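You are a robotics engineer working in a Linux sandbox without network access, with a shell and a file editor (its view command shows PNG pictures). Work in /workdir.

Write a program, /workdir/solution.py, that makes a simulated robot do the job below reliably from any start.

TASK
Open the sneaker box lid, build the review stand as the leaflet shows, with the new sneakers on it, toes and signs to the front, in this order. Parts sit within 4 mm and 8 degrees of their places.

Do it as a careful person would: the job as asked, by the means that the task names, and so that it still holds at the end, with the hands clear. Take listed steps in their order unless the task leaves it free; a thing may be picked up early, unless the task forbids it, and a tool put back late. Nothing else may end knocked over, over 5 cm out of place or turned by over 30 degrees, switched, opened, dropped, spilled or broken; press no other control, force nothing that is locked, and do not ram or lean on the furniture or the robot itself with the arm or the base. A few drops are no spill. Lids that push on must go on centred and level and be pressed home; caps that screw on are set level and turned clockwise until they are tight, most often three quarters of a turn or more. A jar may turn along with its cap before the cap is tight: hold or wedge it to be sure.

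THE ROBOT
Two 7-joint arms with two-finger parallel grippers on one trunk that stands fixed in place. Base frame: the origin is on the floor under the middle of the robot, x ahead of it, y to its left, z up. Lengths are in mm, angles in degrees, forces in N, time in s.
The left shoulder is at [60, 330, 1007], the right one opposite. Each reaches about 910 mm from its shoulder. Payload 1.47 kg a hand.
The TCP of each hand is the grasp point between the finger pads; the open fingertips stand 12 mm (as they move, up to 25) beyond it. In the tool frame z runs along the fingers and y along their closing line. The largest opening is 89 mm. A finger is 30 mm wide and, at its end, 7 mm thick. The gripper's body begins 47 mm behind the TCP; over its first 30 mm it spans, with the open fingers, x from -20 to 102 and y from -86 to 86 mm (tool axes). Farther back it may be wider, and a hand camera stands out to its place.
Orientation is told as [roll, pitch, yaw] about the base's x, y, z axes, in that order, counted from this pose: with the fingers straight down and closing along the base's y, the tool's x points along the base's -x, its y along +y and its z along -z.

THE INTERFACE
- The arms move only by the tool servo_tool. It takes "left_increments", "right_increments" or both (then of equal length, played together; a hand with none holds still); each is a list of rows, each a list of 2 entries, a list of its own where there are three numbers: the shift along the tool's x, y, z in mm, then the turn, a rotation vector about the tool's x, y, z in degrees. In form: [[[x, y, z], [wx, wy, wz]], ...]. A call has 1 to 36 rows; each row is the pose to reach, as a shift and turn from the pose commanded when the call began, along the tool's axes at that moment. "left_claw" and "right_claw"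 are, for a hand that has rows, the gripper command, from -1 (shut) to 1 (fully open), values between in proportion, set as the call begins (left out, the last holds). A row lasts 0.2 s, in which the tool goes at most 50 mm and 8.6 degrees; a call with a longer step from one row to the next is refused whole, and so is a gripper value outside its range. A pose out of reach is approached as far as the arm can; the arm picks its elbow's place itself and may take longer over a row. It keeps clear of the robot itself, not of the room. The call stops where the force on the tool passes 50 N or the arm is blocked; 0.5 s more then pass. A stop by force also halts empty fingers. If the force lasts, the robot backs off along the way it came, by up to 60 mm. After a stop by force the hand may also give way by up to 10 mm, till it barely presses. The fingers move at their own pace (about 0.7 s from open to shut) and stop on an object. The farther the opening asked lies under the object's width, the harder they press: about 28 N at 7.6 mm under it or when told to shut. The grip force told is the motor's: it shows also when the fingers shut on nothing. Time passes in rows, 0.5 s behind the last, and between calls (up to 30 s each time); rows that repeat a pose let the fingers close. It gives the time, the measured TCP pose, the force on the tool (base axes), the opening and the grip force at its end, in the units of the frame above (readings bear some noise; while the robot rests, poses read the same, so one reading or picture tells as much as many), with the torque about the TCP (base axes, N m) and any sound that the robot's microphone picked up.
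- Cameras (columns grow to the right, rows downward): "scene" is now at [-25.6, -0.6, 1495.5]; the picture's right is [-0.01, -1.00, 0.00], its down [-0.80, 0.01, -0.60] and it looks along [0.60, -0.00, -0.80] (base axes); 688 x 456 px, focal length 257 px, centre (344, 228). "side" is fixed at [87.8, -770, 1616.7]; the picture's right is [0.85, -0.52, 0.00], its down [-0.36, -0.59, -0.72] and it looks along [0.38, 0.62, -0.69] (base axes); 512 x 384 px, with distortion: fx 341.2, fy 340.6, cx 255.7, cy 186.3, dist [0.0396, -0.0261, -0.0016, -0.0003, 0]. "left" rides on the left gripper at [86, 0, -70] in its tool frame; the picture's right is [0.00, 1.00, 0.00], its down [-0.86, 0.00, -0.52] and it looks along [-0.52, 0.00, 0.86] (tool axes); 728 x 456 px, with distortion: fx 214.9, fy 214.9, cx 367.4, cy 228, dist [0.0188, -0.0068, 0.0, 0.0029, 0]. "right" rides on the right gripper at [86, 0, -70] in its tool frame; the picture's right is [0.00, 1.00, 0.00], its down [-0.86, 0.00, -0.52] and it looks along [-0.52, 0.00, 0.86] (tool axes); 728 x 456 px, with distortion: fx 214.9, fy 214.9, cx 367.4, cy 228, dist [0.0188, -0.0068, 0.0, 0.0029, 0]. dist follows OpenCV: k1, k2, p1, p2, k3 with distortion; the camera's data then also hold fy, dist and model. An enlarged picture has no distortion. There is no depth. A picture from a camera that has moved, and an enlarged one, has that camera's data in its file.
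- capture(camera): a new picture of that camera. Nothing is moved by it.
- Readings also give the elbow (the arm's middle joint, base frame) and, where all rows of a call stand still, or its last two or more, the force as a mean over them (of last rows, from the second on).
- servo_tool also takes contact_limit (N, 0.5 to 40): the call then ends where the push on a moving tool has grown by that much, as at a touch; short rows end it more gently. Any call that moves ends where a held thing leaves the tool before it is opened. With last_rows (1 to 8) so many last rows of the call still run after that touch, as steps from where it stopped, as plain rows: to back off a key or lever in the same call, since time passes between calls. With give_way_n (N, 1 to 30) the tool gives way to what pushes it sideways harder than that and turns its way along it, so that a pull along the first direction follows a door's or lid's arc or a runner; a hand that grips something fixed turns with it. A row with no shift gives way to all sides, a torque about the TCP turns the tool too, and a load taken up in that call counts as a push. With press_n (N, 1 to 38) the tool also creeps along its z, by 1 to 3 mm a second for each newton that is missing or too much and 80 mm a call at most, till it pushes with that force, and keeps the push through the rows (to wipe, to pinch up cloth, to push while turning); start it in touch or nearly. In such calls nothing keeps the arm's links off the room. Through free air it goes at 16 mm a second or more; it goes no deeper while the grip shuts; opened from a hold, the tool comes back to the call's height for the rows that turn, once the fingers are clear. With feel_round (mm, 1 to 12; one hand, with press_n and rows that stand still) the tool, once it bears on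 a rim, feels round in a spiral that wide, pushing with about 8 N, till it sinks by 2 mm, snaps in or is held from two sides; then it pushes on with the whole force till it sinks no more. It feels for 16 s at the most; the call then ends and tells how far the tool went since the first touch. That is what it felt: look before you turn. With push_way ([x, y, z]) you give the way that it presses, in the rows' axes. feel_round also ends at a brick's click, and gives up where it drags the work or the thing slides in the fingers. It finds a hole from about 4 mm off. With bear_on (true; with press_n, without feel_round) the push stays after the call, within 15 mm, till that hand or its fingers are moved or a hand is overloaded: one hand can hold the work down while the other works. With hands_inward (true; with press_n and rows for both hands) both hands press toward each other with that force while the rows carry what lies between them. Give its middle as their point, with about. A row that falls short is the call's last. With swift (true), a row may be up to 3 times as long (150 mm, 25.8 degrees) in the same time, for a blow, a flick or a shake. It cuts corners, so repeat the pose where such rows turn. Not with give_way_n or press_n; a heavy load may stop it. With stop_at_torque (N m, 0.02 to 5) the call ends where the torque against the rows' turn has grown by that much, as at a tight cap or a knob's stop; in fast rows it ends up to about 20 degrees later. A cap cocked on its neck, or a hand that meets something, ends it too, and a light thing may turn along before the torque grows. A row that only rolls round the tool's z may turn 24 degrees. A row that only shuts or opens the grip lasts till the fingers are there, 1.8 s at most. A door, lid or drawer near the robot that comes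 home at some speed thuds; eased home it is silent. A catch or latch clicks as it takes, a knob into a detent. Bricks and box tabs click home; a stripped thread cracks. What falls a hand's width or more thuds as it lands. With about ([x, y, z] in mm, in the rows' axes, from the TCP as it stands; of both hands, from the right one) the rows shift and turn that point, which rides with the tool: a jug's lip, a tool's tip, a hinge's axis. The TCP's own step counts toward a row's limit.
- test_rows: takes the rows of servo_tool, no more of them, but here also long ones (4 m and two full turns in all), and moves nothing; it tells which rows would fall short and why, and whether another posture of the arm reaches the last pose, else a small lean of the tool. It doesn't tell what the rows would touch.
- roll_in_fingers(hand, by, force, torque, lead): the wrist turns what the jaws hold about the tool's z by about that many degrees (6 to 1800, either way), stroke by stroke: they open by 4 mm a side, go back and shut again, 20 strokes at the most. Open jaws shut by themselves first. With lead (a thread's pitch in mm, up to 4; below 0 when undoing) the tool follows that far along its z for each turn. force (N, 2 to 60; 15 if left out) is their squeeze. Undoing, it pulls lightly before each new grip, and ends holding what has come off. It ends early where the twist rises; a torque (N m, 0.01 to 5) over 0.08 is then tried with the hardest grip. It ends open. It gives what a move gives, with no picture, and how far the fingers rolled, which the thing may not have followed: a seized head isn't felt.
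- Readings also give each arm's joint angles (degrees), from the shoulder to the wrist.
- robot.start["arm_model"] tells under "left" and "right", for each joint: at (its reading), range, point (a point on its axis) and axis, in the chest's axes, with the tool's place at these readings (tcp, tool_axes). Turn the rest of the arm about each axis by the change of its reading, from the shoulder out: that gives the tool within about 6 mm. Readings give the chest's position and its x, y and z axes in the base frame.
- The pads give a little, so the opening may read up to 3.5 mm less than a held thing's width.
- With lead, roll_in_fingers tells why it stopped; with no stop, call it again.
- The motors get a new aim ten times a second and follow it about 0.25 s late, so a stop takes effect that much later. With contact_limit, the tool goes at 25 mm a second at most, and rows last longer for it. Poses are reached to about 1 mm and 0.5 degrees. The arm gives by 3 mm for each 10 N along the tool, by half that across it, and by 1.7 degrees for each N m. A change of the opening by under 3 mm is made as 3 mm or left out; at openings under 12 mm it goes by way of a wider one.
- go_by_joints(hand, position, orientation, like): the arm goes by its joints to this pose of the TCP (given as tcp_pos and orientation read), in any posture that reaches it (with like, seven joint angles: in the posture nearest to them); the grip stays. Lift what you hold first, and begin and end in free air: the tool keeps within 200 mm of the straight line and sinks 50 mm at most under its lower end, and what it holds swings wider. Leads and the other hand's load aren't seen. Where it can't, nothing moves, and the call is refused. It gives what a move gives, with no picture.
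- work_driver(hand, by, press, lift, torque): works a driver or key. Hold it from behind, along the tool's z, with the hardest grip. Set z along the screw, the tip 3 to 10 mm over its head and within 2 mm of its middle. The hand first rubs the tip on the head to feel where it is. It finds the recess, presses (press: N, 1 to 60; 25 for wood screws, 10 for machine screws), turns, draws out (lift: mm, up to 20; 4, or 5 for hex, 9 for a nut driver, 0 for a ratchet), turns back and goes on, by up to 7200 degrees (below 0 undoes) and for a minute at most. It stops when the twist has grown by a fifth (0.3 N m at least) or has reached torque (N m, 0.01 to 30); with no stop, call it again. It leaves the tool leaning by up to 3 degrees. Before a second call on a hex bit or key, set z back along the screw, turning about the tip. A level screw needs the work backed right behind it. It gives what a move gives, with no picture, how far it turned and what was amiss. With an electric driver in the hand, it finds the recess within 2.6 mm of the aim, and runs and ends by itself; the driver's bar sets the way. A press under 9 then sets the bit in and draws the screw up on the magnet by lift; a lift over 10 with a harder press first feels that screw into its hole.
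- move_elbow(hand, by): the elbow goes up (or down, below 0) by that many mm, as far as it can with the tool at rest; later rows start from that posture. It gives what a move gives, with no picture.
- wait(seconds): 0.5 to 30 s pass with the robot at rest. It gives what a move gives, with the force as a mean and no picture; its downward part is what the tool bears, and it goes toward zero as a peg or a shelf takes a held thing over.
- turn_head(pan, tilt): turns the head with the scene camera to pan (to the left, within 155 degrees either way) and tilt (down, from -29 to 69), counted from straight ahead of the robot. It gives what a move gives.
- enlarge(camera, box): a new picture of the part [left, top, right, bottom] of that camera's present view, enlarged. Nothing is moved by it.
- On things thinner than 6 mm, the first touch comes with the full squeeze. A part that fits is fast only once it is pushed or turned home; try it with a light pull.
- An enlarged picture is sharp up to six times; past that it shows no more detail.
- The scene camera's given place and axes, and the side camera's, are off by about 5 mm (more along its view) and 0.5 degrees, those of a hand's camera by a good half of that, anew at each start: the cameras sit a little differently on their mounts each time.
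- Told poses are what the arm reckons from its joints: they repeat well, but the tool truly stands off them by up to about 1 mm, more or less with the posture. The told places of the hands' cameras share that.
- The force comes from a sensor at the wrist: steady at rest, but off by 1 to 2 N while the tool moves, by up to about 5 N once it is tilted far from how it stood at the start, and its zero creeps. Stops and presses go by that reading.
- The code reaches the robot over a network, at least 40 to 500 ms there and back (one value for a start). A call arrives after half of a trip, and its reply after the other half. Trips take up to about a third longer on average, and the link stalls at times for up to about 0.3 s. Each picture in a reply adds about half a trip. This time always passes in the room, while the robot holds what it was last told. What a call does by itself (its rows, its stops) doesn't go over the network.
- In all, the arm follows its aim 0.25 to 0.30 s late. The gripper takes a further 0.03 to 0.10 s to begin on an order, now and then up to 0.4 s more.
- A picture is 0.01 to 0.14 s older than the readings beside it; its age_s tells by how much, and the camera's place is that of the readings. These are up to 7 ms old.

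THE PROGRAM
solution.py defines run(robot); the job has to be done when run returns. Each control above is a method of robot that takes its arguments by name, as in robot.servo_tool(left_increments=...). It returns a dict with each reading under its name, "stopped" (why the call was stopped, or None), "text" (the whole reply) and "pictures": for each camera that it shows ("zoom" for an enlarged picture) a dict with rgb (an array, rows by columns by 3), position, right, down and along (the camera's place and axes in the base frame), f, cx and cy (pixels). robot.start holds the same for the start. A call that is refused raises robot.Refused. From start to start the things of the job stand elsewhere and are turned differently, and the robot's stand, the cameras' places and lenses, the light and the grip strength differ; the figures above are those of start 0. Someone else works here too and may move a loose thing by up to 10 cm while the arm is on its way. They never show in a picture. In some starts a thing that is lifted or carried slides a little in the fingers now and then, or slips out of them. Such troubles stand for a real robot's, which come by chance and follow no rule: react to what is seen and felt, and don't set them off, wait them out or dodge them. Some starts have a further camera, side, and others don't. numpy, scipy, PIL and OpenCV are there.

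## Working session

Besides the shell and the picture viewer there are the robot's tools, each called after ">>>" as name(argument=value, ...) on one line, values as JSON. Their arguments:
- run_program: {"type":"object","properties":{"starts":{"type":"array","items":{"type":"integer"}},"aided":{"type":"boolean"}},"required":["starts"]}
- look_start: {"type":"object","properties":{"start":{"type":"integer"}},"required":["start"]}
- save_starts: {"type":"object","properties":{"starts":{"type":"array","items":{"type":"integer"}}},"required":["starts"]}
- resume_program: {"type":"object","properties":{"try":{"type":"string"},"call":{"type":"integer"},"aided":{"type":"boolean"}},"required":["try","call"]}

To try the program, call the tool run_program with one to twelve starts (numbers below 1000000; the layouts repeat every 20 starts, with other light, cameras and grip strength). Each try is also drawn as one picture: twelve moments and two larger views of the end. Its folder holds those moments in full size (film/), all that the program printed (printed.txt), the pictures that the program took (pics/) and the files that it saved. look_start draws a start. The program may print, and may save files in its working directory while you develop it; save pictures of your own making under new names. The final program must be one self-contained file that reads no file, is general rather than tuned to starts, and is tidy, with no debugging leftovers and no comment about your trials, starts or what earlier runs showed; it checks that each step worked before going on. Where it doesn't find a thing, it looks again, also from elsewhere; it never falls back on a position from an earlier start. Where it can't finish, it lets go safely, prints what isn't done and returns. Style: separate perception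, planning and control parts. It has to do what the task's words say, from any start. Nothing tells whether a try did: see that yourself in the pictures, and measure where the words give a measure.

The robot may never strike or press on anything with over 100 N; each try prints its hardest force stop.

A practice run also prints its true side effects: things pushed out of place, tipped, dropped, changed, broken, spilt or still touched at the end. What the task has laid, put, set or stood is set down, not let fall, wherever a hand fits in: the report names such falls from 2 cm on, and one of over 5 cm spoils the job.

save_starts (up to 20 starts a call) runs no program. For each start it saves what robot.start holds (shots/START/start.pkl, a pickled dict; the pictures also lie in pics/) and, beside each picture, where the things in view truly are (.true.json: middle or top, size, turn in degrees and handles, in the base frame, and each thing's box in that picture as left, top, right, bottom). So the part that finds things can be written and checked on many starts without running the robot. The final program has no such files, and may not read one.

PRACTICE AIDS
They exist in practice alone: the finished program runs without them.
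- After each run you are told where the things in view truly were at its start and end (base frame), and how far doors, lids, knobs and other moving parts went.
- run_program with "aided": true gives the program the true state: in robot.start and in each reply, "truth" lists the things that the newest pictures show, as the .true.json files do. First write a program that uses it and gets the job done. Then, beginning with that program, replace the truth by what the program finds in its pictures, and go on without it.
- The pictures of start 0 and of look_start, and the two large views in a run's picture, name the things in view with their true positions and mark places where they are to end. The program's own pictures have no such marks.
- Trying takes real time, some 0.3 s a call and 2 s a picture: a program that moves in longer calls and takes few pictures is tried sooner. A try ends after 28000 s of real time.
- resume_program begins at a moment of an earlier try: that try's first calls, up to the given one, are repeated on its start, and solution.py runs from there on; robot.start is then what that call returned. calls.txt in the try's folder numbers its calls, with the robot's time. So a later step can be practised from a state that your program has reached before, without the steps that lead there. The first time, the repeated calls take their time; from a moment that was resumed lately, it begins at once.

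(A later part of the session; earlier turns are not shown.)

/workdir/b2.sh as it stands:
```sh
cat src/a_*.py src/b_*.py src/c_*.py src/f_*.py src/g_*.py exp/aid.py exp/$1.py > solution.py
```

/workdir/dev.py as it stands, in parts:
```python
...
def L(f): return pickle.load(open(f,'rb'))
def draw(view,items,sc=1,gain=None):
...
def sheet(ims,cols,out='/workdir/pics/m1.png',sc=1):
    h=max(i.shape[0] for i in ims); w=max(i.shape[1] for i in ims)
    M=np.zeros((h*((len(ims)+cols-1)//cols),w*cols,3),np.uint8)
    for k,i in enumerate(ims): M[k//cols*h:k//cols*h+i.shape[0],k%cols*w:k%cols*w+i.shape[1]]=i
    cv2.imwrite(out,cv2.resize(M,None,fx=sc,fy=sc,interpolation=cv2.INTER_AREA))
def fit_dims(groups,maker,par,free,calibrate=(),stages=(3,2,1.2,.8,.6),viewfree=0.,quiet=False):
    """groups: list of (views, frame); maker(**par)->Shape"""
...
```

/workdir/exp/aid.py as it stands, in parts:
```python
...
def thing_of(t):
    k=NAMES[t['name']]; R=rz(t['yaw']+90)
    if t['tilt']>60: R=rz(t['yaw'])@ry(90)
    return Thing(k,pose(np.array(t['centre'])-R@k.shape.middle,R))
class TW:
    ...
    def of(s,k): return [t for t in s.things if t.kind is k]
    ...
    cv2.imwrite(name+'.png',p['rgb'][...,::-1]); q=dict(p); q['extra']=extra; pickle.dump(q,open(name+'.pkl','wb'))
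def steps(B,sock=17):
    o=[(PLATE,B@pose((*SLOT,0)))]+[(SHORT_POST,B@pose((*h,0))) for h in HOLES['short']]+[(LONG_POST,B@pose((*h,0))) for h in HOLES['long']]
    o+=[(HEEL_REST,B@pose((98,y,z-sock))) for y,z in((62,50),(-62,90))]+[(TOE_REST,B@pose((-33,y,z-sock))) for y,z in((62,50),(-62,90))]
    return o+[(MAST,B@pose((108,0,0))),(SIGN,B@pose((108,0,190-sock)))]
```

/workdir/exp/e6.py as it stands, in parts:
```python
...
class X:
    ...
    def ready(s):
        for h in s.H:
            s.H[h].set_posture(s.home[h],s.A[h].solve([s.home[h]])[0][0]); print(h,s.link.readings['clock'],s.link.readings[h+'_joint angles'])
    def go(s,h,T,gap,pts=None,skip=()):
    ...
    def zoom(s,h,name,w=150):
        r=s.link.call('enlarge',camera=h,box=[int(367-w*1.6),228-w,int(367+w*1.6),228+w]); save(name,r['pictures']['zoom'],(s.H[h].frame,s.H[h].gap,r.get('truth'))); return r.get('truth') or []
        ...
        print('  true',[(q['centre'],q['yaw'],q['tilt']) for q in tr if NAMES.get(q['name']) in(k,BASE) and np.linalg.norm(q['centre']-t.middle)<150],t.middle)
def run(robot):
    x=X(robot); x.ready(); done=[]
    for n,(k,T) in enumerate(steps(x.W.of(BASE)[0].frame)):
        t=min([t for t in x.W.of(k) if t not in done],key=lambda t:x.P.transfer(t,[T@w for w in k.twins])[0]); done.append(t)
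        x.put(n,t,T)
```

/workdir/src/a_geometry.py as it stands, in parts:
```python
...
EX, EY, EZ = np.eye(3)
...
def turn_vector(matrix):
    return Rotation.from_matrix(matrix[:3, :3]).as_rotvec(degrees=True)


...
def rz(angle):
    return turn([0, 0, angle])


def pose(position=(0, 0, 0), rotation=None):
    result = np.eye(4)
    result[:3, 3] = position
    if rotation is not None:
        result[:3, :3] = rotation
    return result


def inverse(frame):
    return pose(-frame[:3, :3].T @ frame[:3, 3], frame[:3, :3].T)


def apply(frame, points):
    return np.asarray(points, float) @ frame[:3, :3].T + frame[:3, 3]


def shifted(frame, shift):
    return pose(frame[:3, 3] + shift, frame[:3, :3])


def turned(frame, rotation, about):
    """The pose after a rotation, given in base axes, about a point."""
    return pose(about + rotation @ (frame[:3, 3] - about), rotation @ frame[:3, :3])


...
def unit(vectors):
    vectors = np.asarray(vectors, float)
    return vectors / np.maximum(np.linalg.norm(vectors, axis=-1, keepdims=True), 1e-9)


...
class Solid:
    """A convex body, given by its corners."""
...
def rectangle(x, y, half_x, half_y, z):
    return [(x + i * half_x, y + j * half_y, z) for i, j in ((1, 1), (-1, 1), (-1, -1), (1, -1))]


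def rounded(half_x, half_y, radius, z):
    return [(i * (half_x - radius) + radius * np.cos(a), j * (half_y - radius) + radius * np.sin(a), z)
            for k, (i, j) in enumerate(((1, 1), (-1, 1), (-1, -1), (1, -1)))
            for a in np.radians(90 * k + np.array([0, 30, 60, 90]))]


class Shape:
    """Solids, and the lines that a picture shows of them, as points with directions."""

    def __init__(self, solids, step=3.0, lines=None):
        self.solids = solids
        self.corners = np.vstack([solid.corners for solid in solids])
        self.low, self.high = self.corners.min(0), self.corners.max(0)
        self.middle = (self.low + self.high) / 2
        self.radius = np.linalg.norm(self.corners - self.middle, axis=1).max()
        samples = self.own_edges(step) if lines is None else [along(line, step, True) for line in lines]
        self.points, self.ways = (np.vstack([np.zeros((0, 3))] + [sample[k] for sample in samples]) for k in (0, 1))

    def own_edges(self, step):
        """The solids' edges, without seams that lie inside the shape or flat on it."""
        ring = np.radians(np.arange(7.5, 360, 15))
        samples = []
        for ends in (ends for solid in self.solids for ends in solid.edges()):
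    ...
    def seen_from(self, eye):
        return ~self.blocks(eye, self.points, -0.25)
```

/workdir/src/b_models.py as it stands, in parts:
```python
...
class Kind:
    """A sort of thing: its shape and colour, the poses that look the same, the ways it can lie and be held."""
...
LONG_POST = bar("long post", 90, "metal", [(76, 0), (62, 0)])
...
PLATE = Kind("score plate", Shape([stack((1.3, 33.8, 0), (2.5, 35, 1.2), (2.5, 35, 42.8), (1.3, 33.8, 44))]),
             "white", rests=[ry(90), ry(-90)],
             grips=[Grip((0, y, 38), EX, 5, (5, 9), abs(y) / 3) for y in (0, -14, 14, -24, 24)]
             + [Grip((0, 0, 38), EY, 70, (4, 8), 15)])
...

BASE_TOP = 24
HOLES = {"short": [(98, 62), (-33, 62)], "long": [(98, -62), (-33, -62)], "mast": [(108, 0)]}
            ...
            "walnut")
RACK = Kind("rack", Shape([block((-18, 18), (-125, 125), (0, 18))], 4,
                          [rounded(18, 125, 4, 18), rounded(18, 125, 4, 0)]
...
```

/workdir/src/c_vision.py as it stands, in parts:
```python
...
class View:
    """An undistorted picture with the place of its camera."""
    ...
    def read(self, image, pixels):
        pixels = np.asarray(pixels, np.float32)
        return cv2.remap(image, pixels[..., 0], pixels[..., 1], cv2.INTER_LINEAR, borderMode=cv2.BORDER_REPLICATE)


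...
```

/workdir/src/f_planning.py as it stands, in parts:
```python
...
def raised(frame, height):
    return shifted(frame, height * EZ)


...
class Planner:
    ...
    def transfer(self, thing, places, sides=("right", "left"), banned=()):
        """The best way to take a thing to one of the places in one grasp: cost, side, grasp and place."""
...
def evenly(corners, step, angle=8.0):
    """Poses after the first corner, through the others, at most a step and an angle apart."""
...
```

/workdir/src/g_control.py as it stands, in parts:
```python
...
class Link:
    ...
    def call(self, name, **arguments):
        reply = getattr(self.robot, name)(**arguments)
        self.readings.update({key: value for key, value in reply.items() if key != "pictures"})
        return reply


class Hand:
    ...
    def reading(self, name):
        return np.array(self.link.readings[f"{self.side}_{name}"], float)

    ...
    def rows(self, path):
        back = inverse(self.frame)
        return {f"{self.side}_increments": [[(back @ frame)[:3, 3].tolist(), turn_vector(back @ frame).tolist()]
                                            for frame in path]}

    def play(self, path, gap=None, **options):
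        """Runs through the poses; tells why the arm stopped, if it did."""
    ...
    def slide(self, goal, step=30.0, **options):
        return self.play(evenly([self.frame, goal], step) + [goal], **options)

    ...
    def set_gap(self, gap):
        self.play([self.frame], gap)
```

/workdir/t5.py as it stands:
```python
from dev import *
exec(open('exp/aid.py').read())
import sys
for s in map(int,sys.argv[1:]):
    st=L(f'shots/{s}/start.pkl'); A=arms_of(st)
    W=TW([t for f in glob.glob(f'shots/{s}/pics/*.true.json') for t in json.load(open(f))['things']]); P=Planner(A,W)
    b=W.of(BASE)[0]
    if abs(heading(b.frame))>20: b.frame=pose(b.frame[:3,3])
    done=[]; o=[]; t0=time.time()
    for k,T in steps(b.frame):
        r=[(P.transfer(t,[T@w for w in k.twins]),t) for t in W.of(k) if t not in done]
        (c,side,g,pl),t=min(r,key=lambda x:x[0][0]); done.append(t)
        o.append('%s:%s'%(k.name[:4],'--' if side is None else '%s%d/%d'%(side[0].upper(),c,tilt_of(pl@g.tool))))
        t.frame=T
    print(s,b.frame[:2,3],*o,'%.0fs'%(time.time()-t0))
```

>>> run_program(starts=[2], aided=true)

```text
start 2: the program ran to its end; ended at 396 s after 275 calls; force stops 0; side effects: none; picture: runs/009_start2/film.png
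truly, at the start (base frame, mm): sneaker box lid middle [495.0, 221.0, 831.0], turned to -0.0 degrees (shut 0.0, open 165.0); stand base middle [495.0, -60.0, 728.0], turned -90.0 degrees; short stand post middle [615.0, -231.0, 741.0], turned 180.0 degrees; short stand post middle [517.0, -549.0, 741.0], turned -25.0 degrees; heel rest middle [481.0, -285.0, 735.0], turned -90.0 degrees; toe rest middle [390.0, -290.0, 732.0], turned -90.0 degrees; long stand post middle [613.0, -340.0, 761.0], turned -90.0 degrees; long stand post middle [613.0, -390.0, 761.0], turned -90.0 degrees; heel rest middle [692.0, -410.0, 729.0], turned -76.0 degrees; toe rest middle [419.0, -512.0, 732.0], turned -31.0 degrees; sign mast middle [613.0, -490.0, 811.0], turned -90.0 degrees; title sign middle [551.0, -325.0, 749.0], turned -90.0 degrees; score plate middle [547.0, -485.0, 738.0], turned -90.0 degrees
truly, at the end (base frame, mm): sneaker box lid middle [495.0, 221.0, 831.0], turned to -0.0 degrees (shut 0.0, open 165.0); stand base middle [497.0, -62.0, 728.0], turned -90.0 degrees; short stand post middle [595.0, 0.0, 747.0], turned 0.0 degrees; short stand post middle [463.0, 0.0, 747.0], turned -90.0 degrees; heel rest middle [599.0, -123.0, 816.0], turned -90.0 degrees; toe rest middle [390.0, -290.0, 732.0], turned -90.0 degrees; long stand post middle [595.0, -123.0, 767.0], turned -90.0 degrees; long stand post middle [463.0, -124.0, 767.0], turned -90.0 degrees; heel rest middle [599.0, 0.0, 777.0], turned -90.0 degrees; toe rest middle [463.0, 0.0, 773.0], turned -90.0 degrees; sign mast middle [605.0, -61.0, 817.0], turned -90.0 degrees; title sign middle [661.0, 122.0, 746.0], turned 92.0 degrees; score plate middle [325.0, -61.0, 715.0], turned -88.0 degrees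; stand leaflet middle [753.0, -20.0, 843.0], turned -90.0 degrees; gray work board middle [495.0, -100.0, 722.0], turned -90.0 degrees; sneaker box middle [495.0, 235.0, 775.0], turned -90.0 degrees
truly, parts that move: sneaker box lid turns from 0 (shut) to 165 (open) degrees: -0 at the start, -0 to -0 on the way, -0 at the end
.0 degrees; no clear posture reaches the last pose from here; it does with the tool turned by [0.0, -14.0, 4.0] degrees about the base axes)
  go left 25 top 1116 None [425.5  43.2] [ 12. -14.  25. 112.   8.  73. -12.] [ 59.  46.   2.  80.  10.  41. -37.]
  grip None 0.0 18.7 [-0.1  0.   0.2]
  lifted 0.0 [-0.3 -0.2  0.4]
CANNOT FOLLOW left hand would fall short: row 1, 2, 3, 4, 5, 6, 7, 8, 9, 10, 11, 12 (row 1: the arm would meet the other arm; short by 27.0 mm and 7.0 degrees; no clear posture reaches the last pose from here)
  go left 12 top 1083 None [274.6  42.3] [ 12. -14.  25. 113.   8.  72. -13.] [ 44.  25.   2. 105.  15.  40. -56.]
   z 20 [-66.8 149.1 256.7] [-0.1 -0.1  0. ]  
   z 14 [-66.8 149.1 256.7] [-0.2  0.  -0.1]  
   z 8 [-66.8 149.1 256.7] [-0.2  0.1  0. ]  
   z 3 [-66.8 149.1 256.7] [-0.1  0.1  0.1]  
   z 0 [-66.8 149.1 256.7] [-0.3  0.1  0.1]  
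   z -3 [-66.8 149.1 256.7] [-0.1  0.1  0.1]  
   z -6 [-66.8 149.1 256.7] [-0.2  0.   0.2]  
   z -9 [-66.8 149.1 256.7] [-0.2  0.1  0. ]  
  true [([497.0, -62.0, 728.0], -90.0, 0), ([463.0, 0.0, 773.0], -90.0, 0)] [ 462.  -122.   805.5]
9 mast right 0 tilt 0 w 16 t 332.6
CANNOT FOLLOW right hand would fall short: row 2, 3, 4, 5, 6, 7, 8, 9, 10, 11, 12, 13, 14, 15, 16, 17, 18, 19, 20, 21, 22, 23, 24, 25, 26, 27, 28, 29, 30 (row 2: the arm would meet the other arm; short by 22.0 mm and 0.0 degrees; another posture of the arm reaches the last pose)
  go right 30 top 960 None [518.8 179.9] [  1.  21.  43. 113. -18.  53. 142.] [ -16.   22.   -0.   94.   -0.   64. -106.]
  grip None 16.0 25.3 [-0.1 -0.1  0.2]
  lifted 16.0 [-0.2  0.  -0.8]
  go right 17 top 996 None [2.5 0.1] [-13.  42.  55.  86. -36.  71. -43.] [ 26.  29.  -0.  87.  -0.  64. -64.]
   z 20 [ 0.6  0.  21.1] [ 0.1 -0.7  1.8]  
   z 14 [ 0.8  0.2 15.8] [ 0.6 -1.1  4.7]  
   z 8 [ 0.5  1.8 15. ] [ 0.1 -0.5 14.6]  
  true [([497.0, -62.0, 728.0], -90.0, 0), ([604.0, -70.0, 826.0], -90.0, 6)] [603. -60. 811.]
10 title sign right 0 tilt 0 w 8 t 365.9
  go right 11 top 942 None [1.8 0.3] [-55.  28.  59. 121. -31.  49. -67.] [  1.  14.  -0. 122.  -0.  43. -89.]
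  grip None 8.0 25.7 [ 0.2 -0.1  0. ]
  lifted 8.0 [ 0.   0.3 -0.5]
  go right 12 top 983 None [2.1 0.4] [-12.  39.  58.  77. -32.  81. -46.] [ 26.  27.  -0.  78.  -0.  75. -64.]
   z 20 [ 0.   0.1 20.3] [ 0.1 -0.1  0.2]  
   z 14 [-0.1  0.1 15. ] [ 0.  -0.2  2. ]  
   z 8 [ 1.   0.5 13.3] [ 0.1 -0.3  9.6]  
   z 3 [ 0.3  1.6 10.7] [ 0.1 -0.2 19.6]  
  true [] [603.  -60.  922.5]
```

```bash
cd /workdir && head -n 118 runs/009_start2/printed.txt | cut -c1-190
```

```text
left 3.4 [-10.5, -24.3, -0.8, 115.4, -0.5, 89.0, -11.3]
right 6.8 [-10.9, -24.2, -0.6, 115.2, -0.1, 89.1, -11.6]
0 score plate right 13 tilt 0 w 5 t 6.8
  go right 20 top 1120 None [0.5 0.3] [  -7.   17.   -8.  120.    4.   44. -107.] [ -15.   17.   -0.  119.   -0.   44. -105.]
  grip None 4.8 24.0 [0.  0.1 0.1]
  lifted 4.8 [-0.2  0.1 -0.4]
  go right 14 top 839 None [2.5 0.5] [ 24.  10.  18. 134.  -5.  36. -44.] [ 42.  10.  -0. 134.  -0.  36. -48.]
   z 20 [ 1.2  1.1 24.2] [-1.4 -1.5  8.4]  
   z 14 [ 2.2  2.  21.5] [-2.2 -3.4 23.7]  
  true [([495.0, -60.0, 728.0], -90.0, 0), ([326.0, -61.0, 715.0], -89.0, 81)] [389. -60. 738.]
1 short post right 8 tilt 0 w 16 t 35.2
  go right 9 top 834 None [1.  0.4] [  4.  27.   6. 104.  -4.  50. -77.] [ 10.  26.  -0. 104.  -0.  49. -80.]
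  grip None 16.0 24.6 [-0.1  0.1  0.1]
  lifted 16.0 [-0.2  0.2 -0.8]
CANNOT FOLLOW right hand would fall short: row 27, 28, 29 (row 27: joint 7 at its end (1 is at the shoulder); short by 1.0 mm and 29.0 degrees; another posture of the arm reaches the last po
  go right 29 top 870 None [1.5 0.2] [ 45.  42. -17.  86.  14.  55. 114.] [ 32.  40.  -0.  86.  -0.  54. 122.]
   z 20 [-0.5  0.3 21.8] [-0.9 -0.2  2.2]  
   z 14 [ 0.   1.  20.7] [-7.1 -2.3 14.1]  
  true [([495.0, -60.0, 728.0], -90.0, 0), ([593.0, 2.0, 747.0], 0.0, 0)] [593.   2. 741.]
2 short post right 8 tilt 0 w 16 t 66.3
  go right 16 top 862 None [1.2 0.3] [ -1.  19. -26. 118.  12.  45.  -9.] [-26.  17.  -0. 119.  -0.  44.  -1.]
  grip None 16.0 24.6 [ 0.  -0.1  0. ]
  lifted 16.0 [-0.3 -0.3 -0.5]
  go right 18 top 868 None [2.2 0.4] [ 44.  22.  -5. 117.   3.  42. 128.] [ 40.  22.  -0. 116.  -0.  42. 130.]
   z 20 [-0.5  0.5 24.4] [-3.7 -1.6  6.3]  
   z 14 [-0.7  1.5 18.2] [-6.9 -1.4 12.3]  
   z 8 [-0.2  1.7  0. ] [-2.   4.5  1.6]  
   z 3 [ 0.  -0.1  1.8] [-2.3  3.1  0.4]  
   z 0 [ 0.1 -0.1  1.8] [-3.   2.9  1.7]  
   z -3 [ 0.1 -0.4 -3.3] [-2.2  2.8  1.8]  
   z -6 [-0.1 -0.8 -5.5] [-1.3  2.9  1.7]  
   z -9 [ 0.1 -0.4 -5.5] [-6.5 -1.  11.3]  
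  true [([497.0, -63.0, 728.0], -90.0, 0), ([595.0, -1.0, 747.0], 0.0, 0), ([463.0, -1.0, 747.0], -90.0, 0)] [462.   2. 741.]
3 long post right 0 tilt 0 w 16 t 106.4
CANNOT FOLLOW right hand would fall short: row 26 (row 26: joint 7 at its end (1 is at the shoulder); short by 2.0 mm and 51.0 degrees; another posture of the arm reaches the last pose)
  go right 26 top 856 None [2.  0.3] [ -5.  22.   5. 106.  -2.  52. -89.] [ -1.  23.  -0. 106.  -0.  51. -91.]
  grip None 16.0 24.9 [ 0.1  0.1 -0.2]
  lifted 16.0 [-0.1  0.1 -0.8]
  go right 7 top 832 None [0.9 0.1] [ 12.  28.  10. 102.  -6.  50. -64.] [ 21.  28.  -0. 102.  -0.  50. -69.]
   z 20 [ 1.1 -1.5 22.9] [-0.3 -2.   4.7]  
   z 14 [ 1.3  0.7 21.8] [-3.3 -3.7 16.8]  
  true [([497.0, -63.0, 728.0], -90.0, 0), ([595.0, -125.0, 767.0], -90.0, 0)] [ 593. -122.  761.]
4 long post right 0 tilt 0 w 16 t 134.6
  go right 8 top 856 None [1.1 0.3] [-10.  24.   5. 105.  -2.  52. -95.] [ -6.  23.  -0. 105.  -0.  52. -96.]
  grip None 16.0 24.9 [-0.4  0.1  0.3]
  lifted 16.0 [-0.1  0.1 -0.9]
  go right 12 top 892 None [1.7 0.2] [  8.   9.  19. 131.  -5.  41. -59.] [ 27.   8.  -0. 131.  -0.  41. -63.]
   z 20 [ 0.8 -1.3 23.2] [-0.6 -3.8  7. ]  
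   z 14 [ 1.   2.3 21.3] [-5.6 -3.2 21. ]  
  true [([497.0, -62.0, 728.0], -90.0, 0), ([595.0, -125.0, 767.0], -90.0, 0), ([463.0, -124.0, 767.0], -90.0, 0)] [ 462. -122.  761.]
5 heel rest right 8 tilt 0 w 54.5 t 160.1
  go right 11 top 837 None [2.1 0.3] [ -14.   43.    9.   83.   -8.   55. -107.] [  -7.   43.   -0.   83.   -0.   54. -111.]
  grip None 54.7 25.8 [0.  0.1 0.1]
  lifted 54.7 [ 0.1 -0.2 -0.6]
  go right 19 top 936 None [2.9 0.3] [ 20.  42.  16.  84. -13.  56. -51.] [ 32.  40.  -0.  85.  -0.  55. -58.]
   z 20 [ 0.6 -0.3 23.1] [ 0.3 -1.6  3.8]  
   z 14 [ 0.  -1.2 12.6] [ 2.1 -2.   1.6]  
   z 8 [ 0.9 -0.7 10.7] [ 0.2 -4.4  6.1]  
   z 3 [ 1.8 -0.4 10.2] [-2.7 -8.3 16.9]  
  true [([497.0, -62.0, 728.0], -90.0, 0), ([599.0, 0.0, 776.0], -90.0, 0)] [596.2   2.  768.5]
6 heel rest right 3 tilt 0 w 80 t 192.6
  go right 16 top 850 None [0.6 0.2] [  6.   8.  -0. 139.   0.  34.   6.] [  6.   7.  -0. 139.  -0.  34.   6.]
  grip None 80.1 24.6 [-0.3 -0.1  0. ]
  lifted 80.1 [-0.3  0.1 -0.4]
  go right 7 top 851 None [1.3 0.4] [ 16.  26.   6. 102.  -3.  52.  23.] [ 21.  26.  -0. 101.  -0.  52.  21.]
   z 20 [-0.4 -0.1 20.8] [ 0.1 -0.2  0.4]  
   z 14 [ 0.3  0.2 13.5] [-0.1 -0.1 -0.1]  
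   z 8 [0.3 0.  8.2] [-0.1 -0.3  0. ]  
   z 3 [1.8 0.1 7.6] [ 0.8 -0.9  6.5]  
   z 0 [ 2.1 -0.2  7.5] [-0.3 -2.4 16.3]  
  true [([497.0, -62.0, 728.0], -90.0, 0), ([598.0, -124.0, 816.0], -90.0, 0), ([599.0, 0.0, 776.0], -90.0, 0)] [ 596.2 -122.   808.5]
7 toe rest right 5 tilt 0 w 42 t 223.9
  go right 14 top 884 None [1.4 0.1] [-10.   4. -17. 143.   2.  34.   3.] [-27.   4.  -0. 142.  -0.  34.   4.]
  grip None 41.7 24.5 [-0.1 -0.2  0. ]
  lifted 41.7 [-0.2 -0.3 -0.5]
  go right 18 top 878 None [1.3 0.3] [ 22.  22.  19. 116. -10.  43. 137.] [ 40.  21.  -0. 116.  -0.  43. 130.]
   z 20 [ 0.4  0.2 21.1] [-0.2 -1.   1.7]  
   z 14 [-1.2 -0.6 12.1] [-0.7 -2.1 -0.7]  
   z 8 [ 0.6 -0.4 10.3] [-2.  -3.8  1.8]  
   z 3 [ 0.7 -0.4  8.3] [-4.1 -6.6 12.5]  
   z 0 [2.  2.6 5.1] [-4.7 -7.9 22.1]  
  true [([497.0, -62.0, 728.0], -90.0, 0), ([463.0, 0.0, 773.0], -90.0, 0)] [462.    2.  765.5]
8 toe rest left 10 tilt 15 w 42 t 258.0
CANNOT FOLLOW left hand would fall short: row 10, 11, 12, 13, 14, 15, 16, 17, 18, 19, 20, 21, 22, 23, 24, 25 (row 10: the arm would meet the other arm; short by 19.0 mm and 3.0 degrees; no c
  go left 25 top 1116 None [425.5  43.2] [ 12. -14.  25. 112.   8.  73. -12.] [ 59.  46.   2.  80.  10.  41. -37.]
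  grip None 0.0 18.7 [-0.1  0.   0.2]
  lifted 0.0 [-0.3 -0.2  0.4]
CANNOT FOLLOW left hand would fall short: row 1, 2, 3, 4, 5, 6, 7, 8, 9, 10, 11, 12 (row 1: the arm would meet the other arm; short by 27.0 mm and 7.0 degrees; no clear posture reaches the l
  go left 12 top 1083 None [274.6  42.3] [ 12. -14.  25. 113.   8.  72. -13.] [ 44.  25.   2. 105.  15.  40. -56.]
   z 20 [-66.8 149.1 256.7] [-0.1 -0.1  0. ]  
   z 14 [-66.8 149.1 256.7] [-0.2  0.  -0.1]  
   z 8 [-66.8 149.1 256.7] [-0.2  0.1  0. ]  
   z 3 [-66.8 149.1 256.7] [-0.1  0.1  0.1]  
   z 0 [-66.8 149.1 256.7] [-0.3  0.1  0.1]  
   z -3 [-66.8 149.1 256.7] [-0.1  0.1  0.1]  
   z -6 [-66.8 149.1 256.7] [-0.2  0.   0.2]  
   z -9 [-66.8 149.1 256.7] [-0.2  0.1  0. ]  
  true [([497.0, -62.0, 728.0], -90.0, 0), ([463.0, 0.0, 773.0], -90.0, 0)] [ 462.  -122.   805.5]
9 mast right 0 tilt 0 w 16 t 332.6
CANNOT FOLLOW right hand would fall short: row 2, 3, 4, 5, 6, 7, 8, 9, 10, 11, 12, 13, 14, 15, 16, 17, 18, 19, 20, 21, 22, 23, 24, 25, 26, 27, 28, 29, 30 (row 2: the arm would meet the other
  go right 30 top 960 None [518.8 179.9] [  1.  21.  43. 113. -18.  53. 142.] [ -16.   22.   -0.   94.   -0.   64. -106.]
  grip None 16.0 25.3 [-0.1 -0.1  0.2]
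  lifted 16.0 [-0.2  0.  -0.8]
  go right 17 top 996 None [2.5 0.1] [-13.  42.  55.  86. -36.  71. -43.] [ 26.  29.  -0.  87.  -0.  64. -64.]
   z 20 [ 0.6  0.  21.1] [ 0.1 -0.7  1.8]  
   z 14 [ 0.8  0.2 15.8] [ 0.6 -1.1  4.7]  
   z 8 [ 0.5  1.8 15. ] [ 0.1 -0.5 14.6]  
  true [([497.0, -62.0, 728.0], -90.0, 0), ([604.0, -70.0, 826.0], -90.0, 6)] [603. -60. 811.]
10 title sign right 0 tilt 0 w 8 t 365.9
  go right 11 top 942 None [1.8 0.3] [-55.  28.  59. 121. -31.  49. -67.] [  1.  14.  -0. 122.  -0.  43. -89.]
  grip None 8.0 25.7 [ 0.2 -0.1  0. ]
  lifted 8.0 [ 0.   0.3 -0.5]
  go right 12 top 983 None [2.1 0.4] [-12.  39.  58.  77. -32.  81. -46.] [ 26.  27.  -0.  78.  -0.  75. -64.]
   z 20 [ 0.   0.1 20.3] [ 0.1 -0.1  0.2]  
   z 14 [-0.1  0.1 15. ] [ 0.  -0.2  2. ]  
   z 8 [ 1.   0.5 13.3] [ 0.1 -0.3  9.6]  
   z 3 [ 0.3  1.6 10.7] [ 0.1 -0.2 19.6]  
  true [] [603.  -60.  922.5]
```

View /workdir/runs/009_start2/film.png

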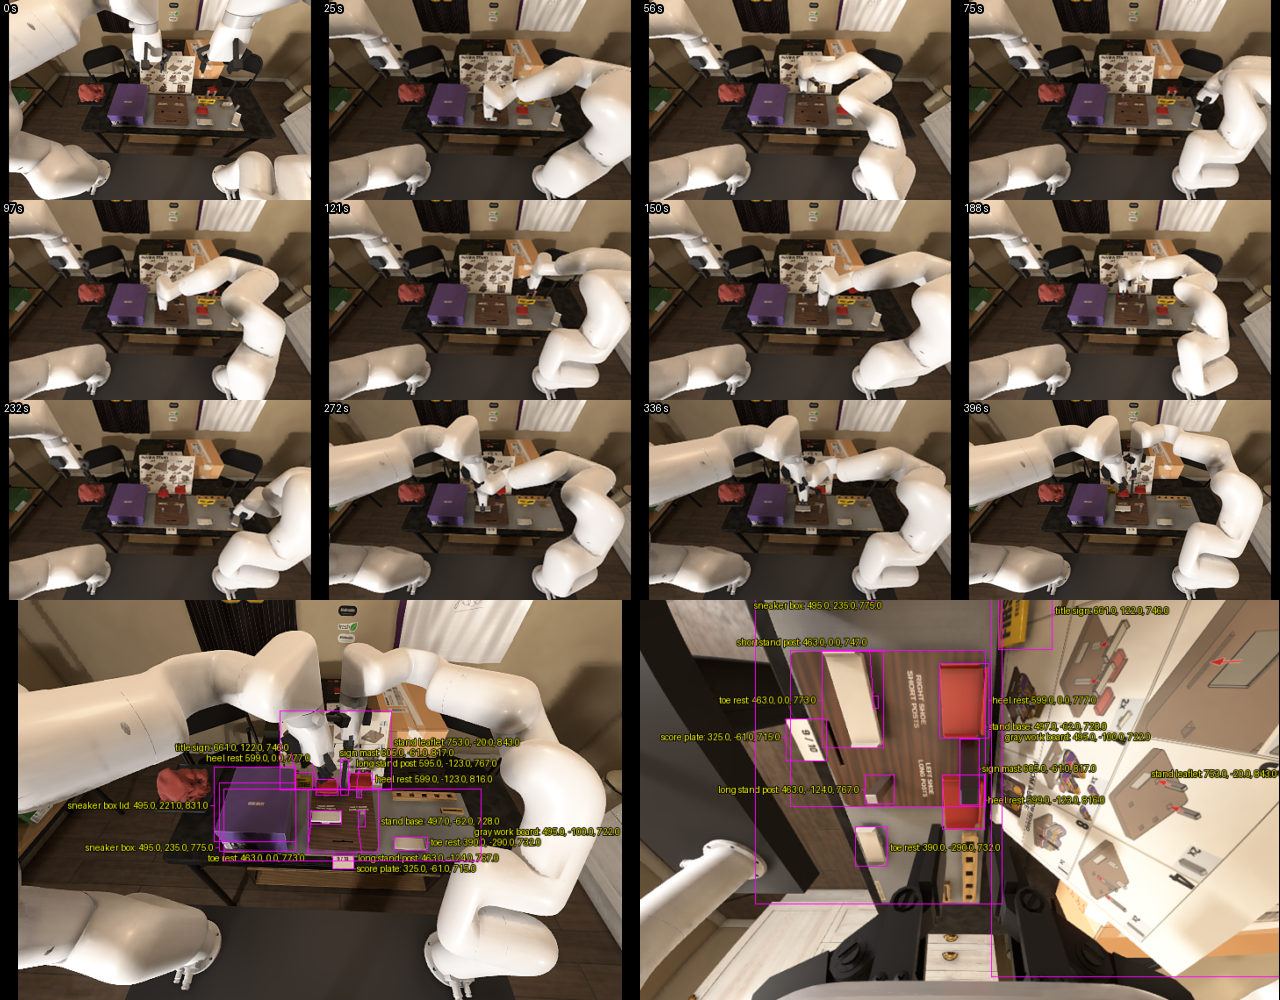

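```bash
cd /workdir
cat > t6.py <<'E'
from dev import *
D='runs/008_start2/';E='runs/004_start2/'
def base(hx=98,hy=62,mx=108,fx=-35,sx=-108,r=14,c=9.7,sw=4.2,sl=36.7,X=130,Y=120):
    lines=[rounded(X,Y,r,24)]
    for x,y in [(hx,hy),(hx,-hy),(mx,0),(fx,hy),(fx,-hy)]: lines+=[rectangle(x,y,c,c,24)]
    lines+=[rectangle(sx,0,sw,sl,24)]
    return Shape([Solid(rounded(130,120,r,0)+rounded(130,120,r,24))],2,lines)
M=L('pics/M2.pkl')
V=[View(L(D+f'cal{i}.pkl'),'right',M) for i in range(5)]
H=[View(L(D+f'h{i}.pkl'),'right',M) for i in range(5)]+[View(L(E+n+'.pkl'),'right',M) for n in('base_top','hole_top')]
F=pose((495,-60,716))
P=dict(hx=98,hy=62,mx=108,fx=-34,sx=-107,r=12,c=9.6,sw=4,sl=36.7,X=130,Y=120)
P=fit_dims([(V+H,F)],base,P,['hx','hy','mx','fx','sx','X','Y','c','sw','sl'],['right'],viewfree=.5,stages=(2,1.2,.8,.5))
print(M['right'][:3,3],turn_vector(M['right']))
ims=[draw(v,[(base(**P),shifted(F,v.off))],1,1.5) for v in (H[0],H[2],H[5])]
for n in('0_over','1_over','5_over','7_over','10_held'): ims.append(L(f'runs/009_start2/{n}.pkl')['rgb'][...,::-1])
sheet(ims,2,sc=.9)
E
python3 t6.py; grep -n "enlarge" runs/009_start2/calls.txt | head -8
```

```text
{'hx': 98.78, 'hy': 62.49, 'mx': 109.0, 'fx': -33.15, 'sx': -106.93, 'X': 130.48, 'Y': 120.38, 'c': 9.35, 'sw': 3.84, 'sl': 36.4} [0.83 0.78 0.79 0.59 0.74 0.66 0.79 0.84 0.77 0.73 0.77 0.68]
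[-1.5  -1.08  5.25] [ 0.07 -0.27  0.21]
5:5 12.7 s enlarge
10:10 19.8 s enlarge
14:14 25.6 s enlarge
20:20 35.4 s enlarge
23:23 41.9 s enlarge
28:28 48.8 s enlarge
32:32 57.9 s enlarge
38:38 66.5 s enlarge
```

View /workdir/pics/m1.png

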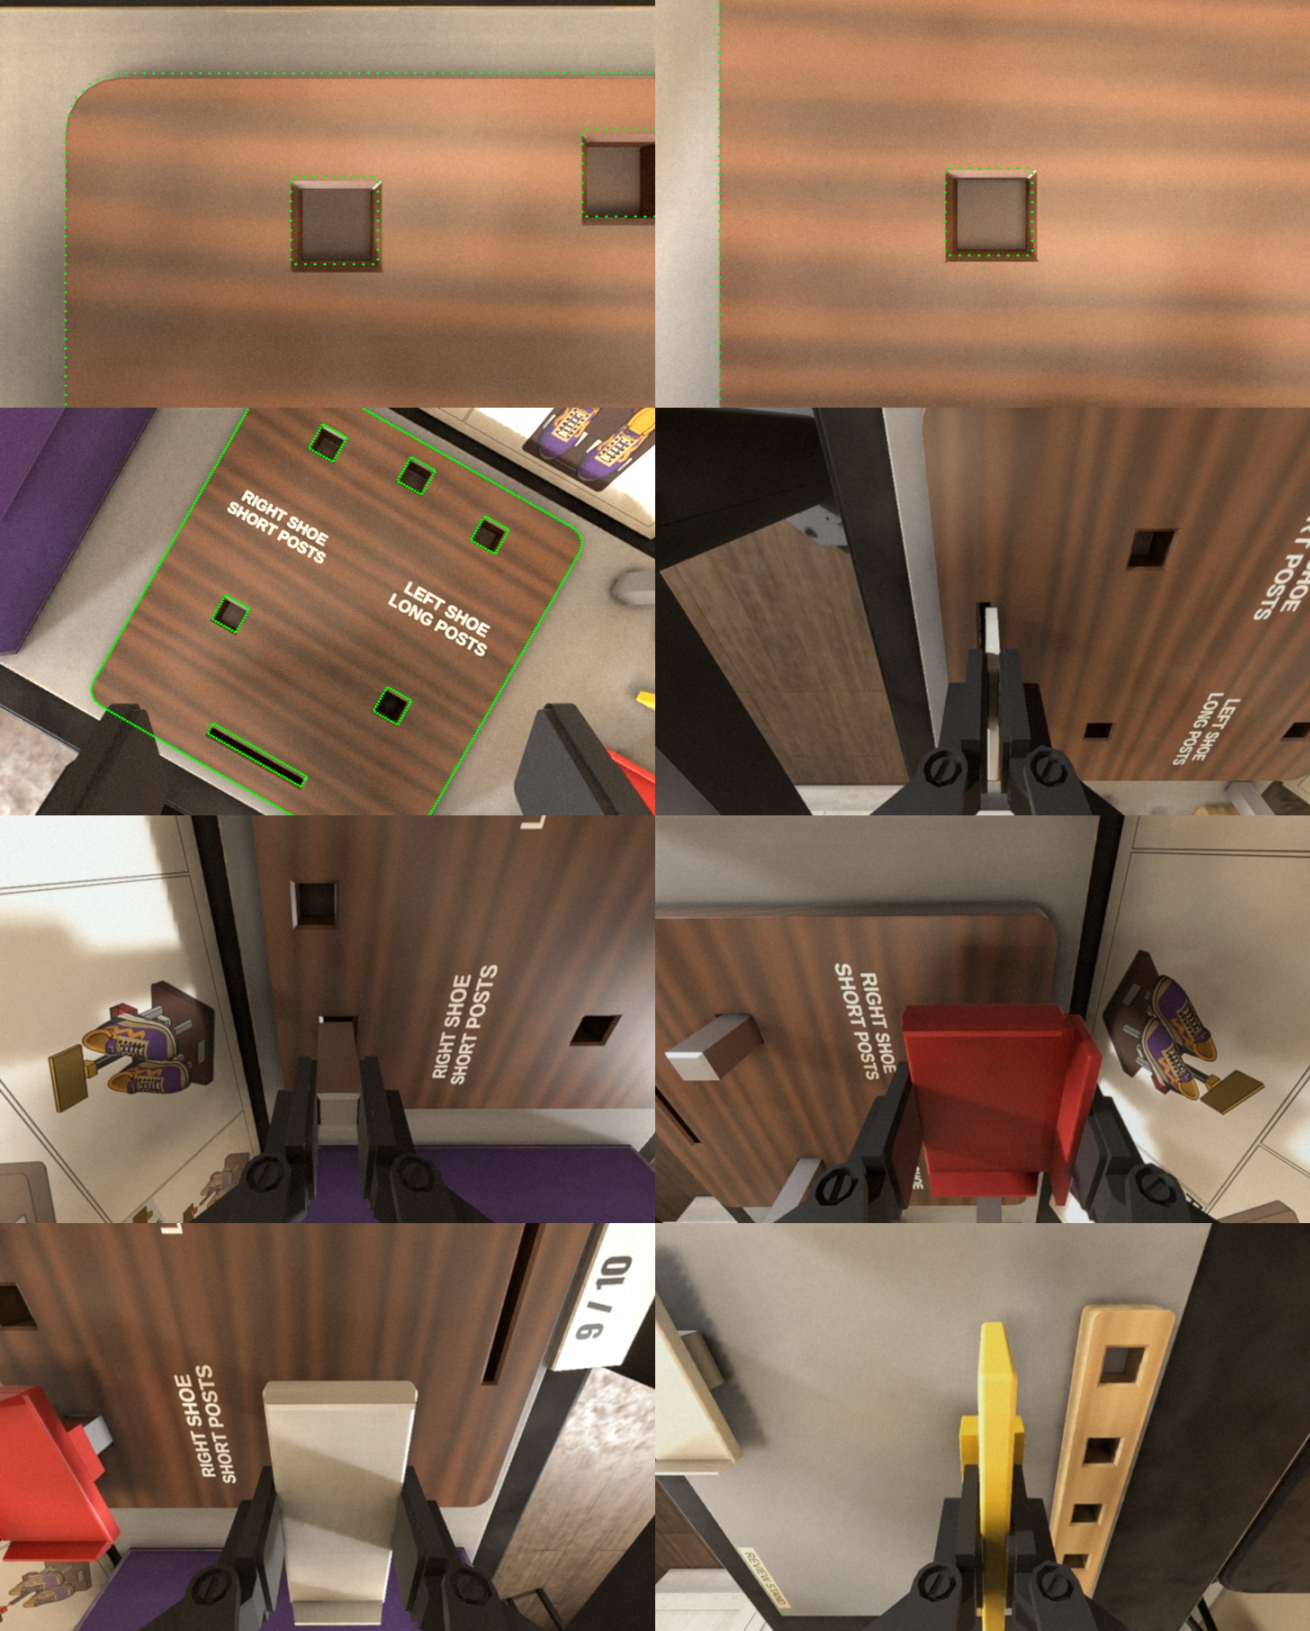

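```bash
cd /workdir && python3 - <<'E'
s=open('src/a_geometry.py').read()
s=s.replace('''    """Solids, and the lines that a picture shows of them, as points with directions."""

    def __init__(self, solids, step=3.0, lines=None):
        self.solids = solids
''','''    """Solids, and the lines that a picture shows of them, as points with directions.

    Lines still count as seen when they lie as deep in the solids as sunk tells.
    """

    def __init__(self, solids, step=3.0, lines=None, sunk=0.25):
        self.solids, self.sunk = solids, sunk
''').replace("self.points, -0.25)","self.points, -self.sunk)")
open('src/a_geometry.py','w').write(s)
E
cat > t6.py <<'E'
from dev import *
D='runs/008_start2/';E='runs/004_start2/'
def base(hx=98,hy=62,mx=108,fx=-35,sx=-108,r=14,c=9.9,i=8.3,d=1.5,sw=4.2,sl=36.7,X=130,Y=120):
    lines=[rounded(X,Y,r,24)]
    for x,y in [(hx,hy),(hx,-hy),(mx,0),(fx,hy),(fx,-hy)]: lines+=[rectangle(x,y,c,c,24),rectangle(x,y,i,i,24-d)]
    lines+=[rectangle(sx,0,sw,sl,24),rectangle(sx,0,sw-c+i,sl-c+i,24-d)]
    return Shape([Solid(rounded(130,120,r,0)+rounded(130,120,r,24))],2,lines,3)
M=L('pics/M2.pkl')
V=[View(L(D+f'cal{i}.pkl'),'right',M) for i in range(5)]
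H=[View(L(D+f'h{i}.pkl'),'right',M) for i in range(5)]+[View(L(E+n+'.pkl'),'right',M) for n in('base_top','hole_top')]
for v in H[:5]: v.off=np.array([-.7,0,0])
F=pose((495,-60,716))
P=dict(hx=98,hy=62,mx=108,fx=-34,sx=-108,r=14,c=9.9,i=8.3,sw=4.3,sl=36.8,X=130,Y=120)
P=fit_dims([(V+H,F)],base,P,[],['right'],viewfree=.7,stages=(2,1.2,.8))
P=fit_dims([(V+H,F)],base,P,['hx','hy','mx','fx','sx','X','Y','c','i','sw','sl'],['right'],viewfree=.7,stages=(.8,.5,.4))
print(M['right'][:3,3],turn_vector(M['right'])); print(np.array([v.off for v in V+H]).T)
ims=[draw(v,[(base(**P),shifted(F,v.off))],1,1.5) for v in (H[0],H[2],H[3],H[4])]
sheet(ims,2,sc=1); pickle.dump(M,open('pics/M2.pkl','wb'))
E
python3 t6.py
```

```text
{} [0.65 0.64 0.59 0.55 0.68 0.85 0.94 0.98 0.95 0.96 0.66 0.91]
{'hx': 98.08, 'hy': 61.99, 'mx': 108.05, 'fx': -34.12, 'sx': -108.26, 'X': 129.77, 'Y': 119.72, 'c': 9.64, 'i': 8.09, 'sw': 4.0, 'sl': 36.57} [0.68 0.69 0.63 0.65 0.7  0.83 0.91 0.96 0.93 0.7  0.68 0.84]
[-1.59 -1.41  7.35] [ 0.03 -0.26  0.21]
[[ 0.18 -0.59 -0.19 -0.56 -0.92 -0.74 -0.64 -0.4  -0.29 -0.28  0.13  0.41]
 [ 0.08  0.42 -0.19  0.51  0.09 -0.01 -0.08 -0.43 -0.47 -0.57 -0.25  0.53]
 [-0.23 -0.58 -0.57 -0.37 -0.24 -0.4  -0.03  0.09  0.31  0.96 -0.18  0.66]]
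```

View /workdir/pics/m1.png

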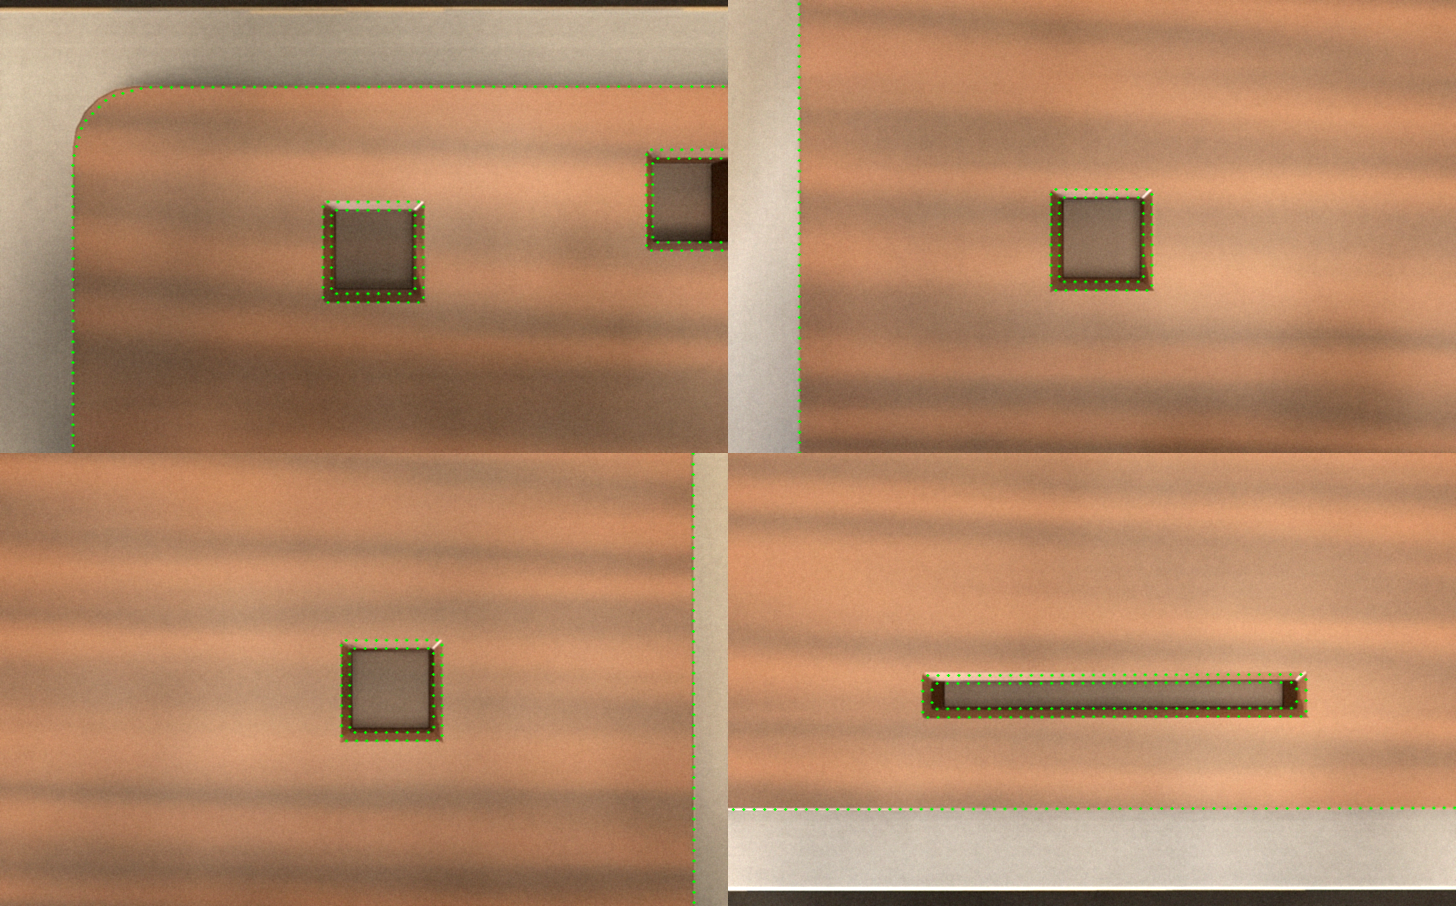

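```bash
cd /workdir
python3 - <<'E'
s=open('src/b_models.py').read()
a=s.index("BASE_TOP = 24"); b=s.index('RACK = Kind')
s=s[:a]+'''BASE_TOP, HOLE_DEPTH, SOCKET_DEPTH = 24, 18, 15
HOLES = {"short": [(98, 62), (-34, 62)], "long": [(98, -62), (-34, -62)], "mast": [(108, 0)]}
SLOT = (-108, 0)


def base_lines():
    """The outline, and both rims of each opening's chamfer."""
    openings = [(*SLOT, 2.7, 35.2)] + [(*hole, 8.2, 8.2) for holes in HOLES.values() for hole in holes]
    return [rounded(130, 120, 12, BASE_TOP)] + [rectangle(x, y, half_x + wider, half_y + wider, BASE_TOP - 1.5 + wider)
                                                for x, y, half_x, half_y in openings for wider in (0, 1.5)]


BASE = Kind("base", Shape([Solid(rounded(130, 120, 12, 0) + rounded(130, 120, 12, BASE_TOP))], 4, base_lines(), 2),
            "walnut")
'''+s[b:]
open('src/b_models.py','w').write(s)
s=open('src/g_control.py').read()
s=s.replace('''        back = inverse(self.frame)
        return {f"{self.side}_increments": [[(back @ frame)[:3, 3].tolist(), turn_vector(back @ frame).tolist()]
                                            for frame in path]}
''','''        back, rows, last = inverse(self.frame), [], np.zeros(3)
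        for frame in path:
            twist = turn_vector(back @ frame)
            last = min(twist, twist - 360 * unit(twist), key=lambda option: np.linalg.norm(option - last))
            rows.append([(back @ frame)[:3, 3].tolist(), last.tolist()])
        return {f"{self.side}_increments": rows}
''')
open('src/g_control.py','w').write(s)
s=open('exp/aid.py').read()
s=s.replace("def steps(B,sock=17)","def steps(B,sock=9)").replace("(*SLOT,0)","(*SLOT,6)").replace("(*h,0)","(*h,6)").replace("(-33,y","(-34,y").replace("(108,0,0)","(108,0,6)")
e=open('exp/e6.py').read(); s+=e[:e.index('def run(')]
open('exp/aid.py','w').write(s)
E
cat > exp/e7.py <<'E'
def run(robot):
    x=X(robot); x.ready(); B=x.W.of(BASE)[0]; H=x.H['right']
    def tb():
        tr=x.link.call('enlarge',camera='right',box=[0,0,728,456])['truth']; b=[q for q in tr if q['name']=='stand base'][0]; B.frame=thing_of(b).frame; return b['centre'][:2],b['yaw']
    def take(t,T):
        k=t.kind; c,h,g,pl=x.P.transfer(t,[T@w for w in k.twins],['right']); G=t.frame@g.tool
        x.go(h,raised(G,60),g.opening); H.slide(raised(G,12),20); H.slide(G,4); H.set_gap(0); H.slide(raised(G,30),5)
        E=pl@g.tool; x.go(h,raised(E,36),g.width,apply(inverse(g.tool),k.skin),[t]); return g,inverse(B.frame)@E
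    def trials(rel,cases):
        for mode,off in cases:
            E=B.frame@rel; S=shifted(E,[*off,0]); H.slide(raised(S,24),5); H.slide(raised(S,21),4); f0=H.reading('wrist_force'); t0=x.link.readings['clock']; way=(S[:3,:3].T@-EZ).tolist()
            if mode=='give': st=H.slide(raised(S,-2),1.5,give_way_n=2,contact_limit=20)
            if mode=='plain': st=H.slide(raised(S,-2),1.5,contact_limit=25)
            if mode=='feel': st=H.play([H.frame]*12,press_n=10,push_way=way,feel_round=5)
            if mode=='pressgive': st=H.play([H.frame]*15,press_n=10,push_way=way,give_way_n=1.5)
            print(mode,off,H.frame[:3,3]-E[:3,3],turn_vector(H.frame@inverse(E)),H.reading('wrist_force')-f0,st,round(x.link.readings['clock']-t0,1),tb(),[l for l in x.link.readings['text'].split('\n') if 'feel' in l or 'felt' in l or 'press' in l])
            H.slide(raised(H.frame,24),4,give_way_n=3)
    t=x.W.of(PLATE)[0]; g,rel=take(t,B.frame@pose((*SLOT,6)))
    trials(rel,[('give',(1.5,1)),('feel',(-3.5,1)),('pressgive',(1.5,-1))])
    E=B.frame@rel; H.slide(raised(E,21),4); H.slide(raised(E,-2),1.5,give_way_n=2,contact_limit=12)
    def crank(angles):
        c=B.frame[:3,3].copy(); S=raised(H.frame,3); H.slide(S); f0=H.reading('wrist_force'); q0=H.reading('ft_torque')
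        for a in angles:
            st=H.play(evenly([H.frame,turned(S,rz(a),c)],4,2)); print('crank',a,st,H.reading('wrist_force')-f0,(H.reading('ft_torque')-q0)*10,H.gap,tb())
    crank((3,6,10,5,0,-2,0)); H.set_gap(25); H.slide(raised(H.frame,50)); t.frame=B.frame@pose((*SLOT,6)); print([q for q in x.zoom('right','plate_in') if q['name']=='score plate'])
    t=x.W.of(LONG_POST)[0]; g,rel=take(t,B.frame@pose((-34,-62,6)))
    trials(rel,[('plain',(0,0)),('give',(1.5,0)),('give',(-2,2)),('give',(0,-2.5)),('pressgive',(2,-2)),('feel',(2,2)),('feel',(-4,1)),('feel',(0,4.5))])
    E=B.frame@rel; H.slide(raised(E,21),4); H.slide(raised(E,-2),1.5,give_way_n=2,contact_limit=12)
    crank((-3,-6,-10,-15,-10,-5,0)); H.set_gap(35); H.slide(raised(H.frame,50))
E
sh b2.sh e7
```

```text
(no output)
```

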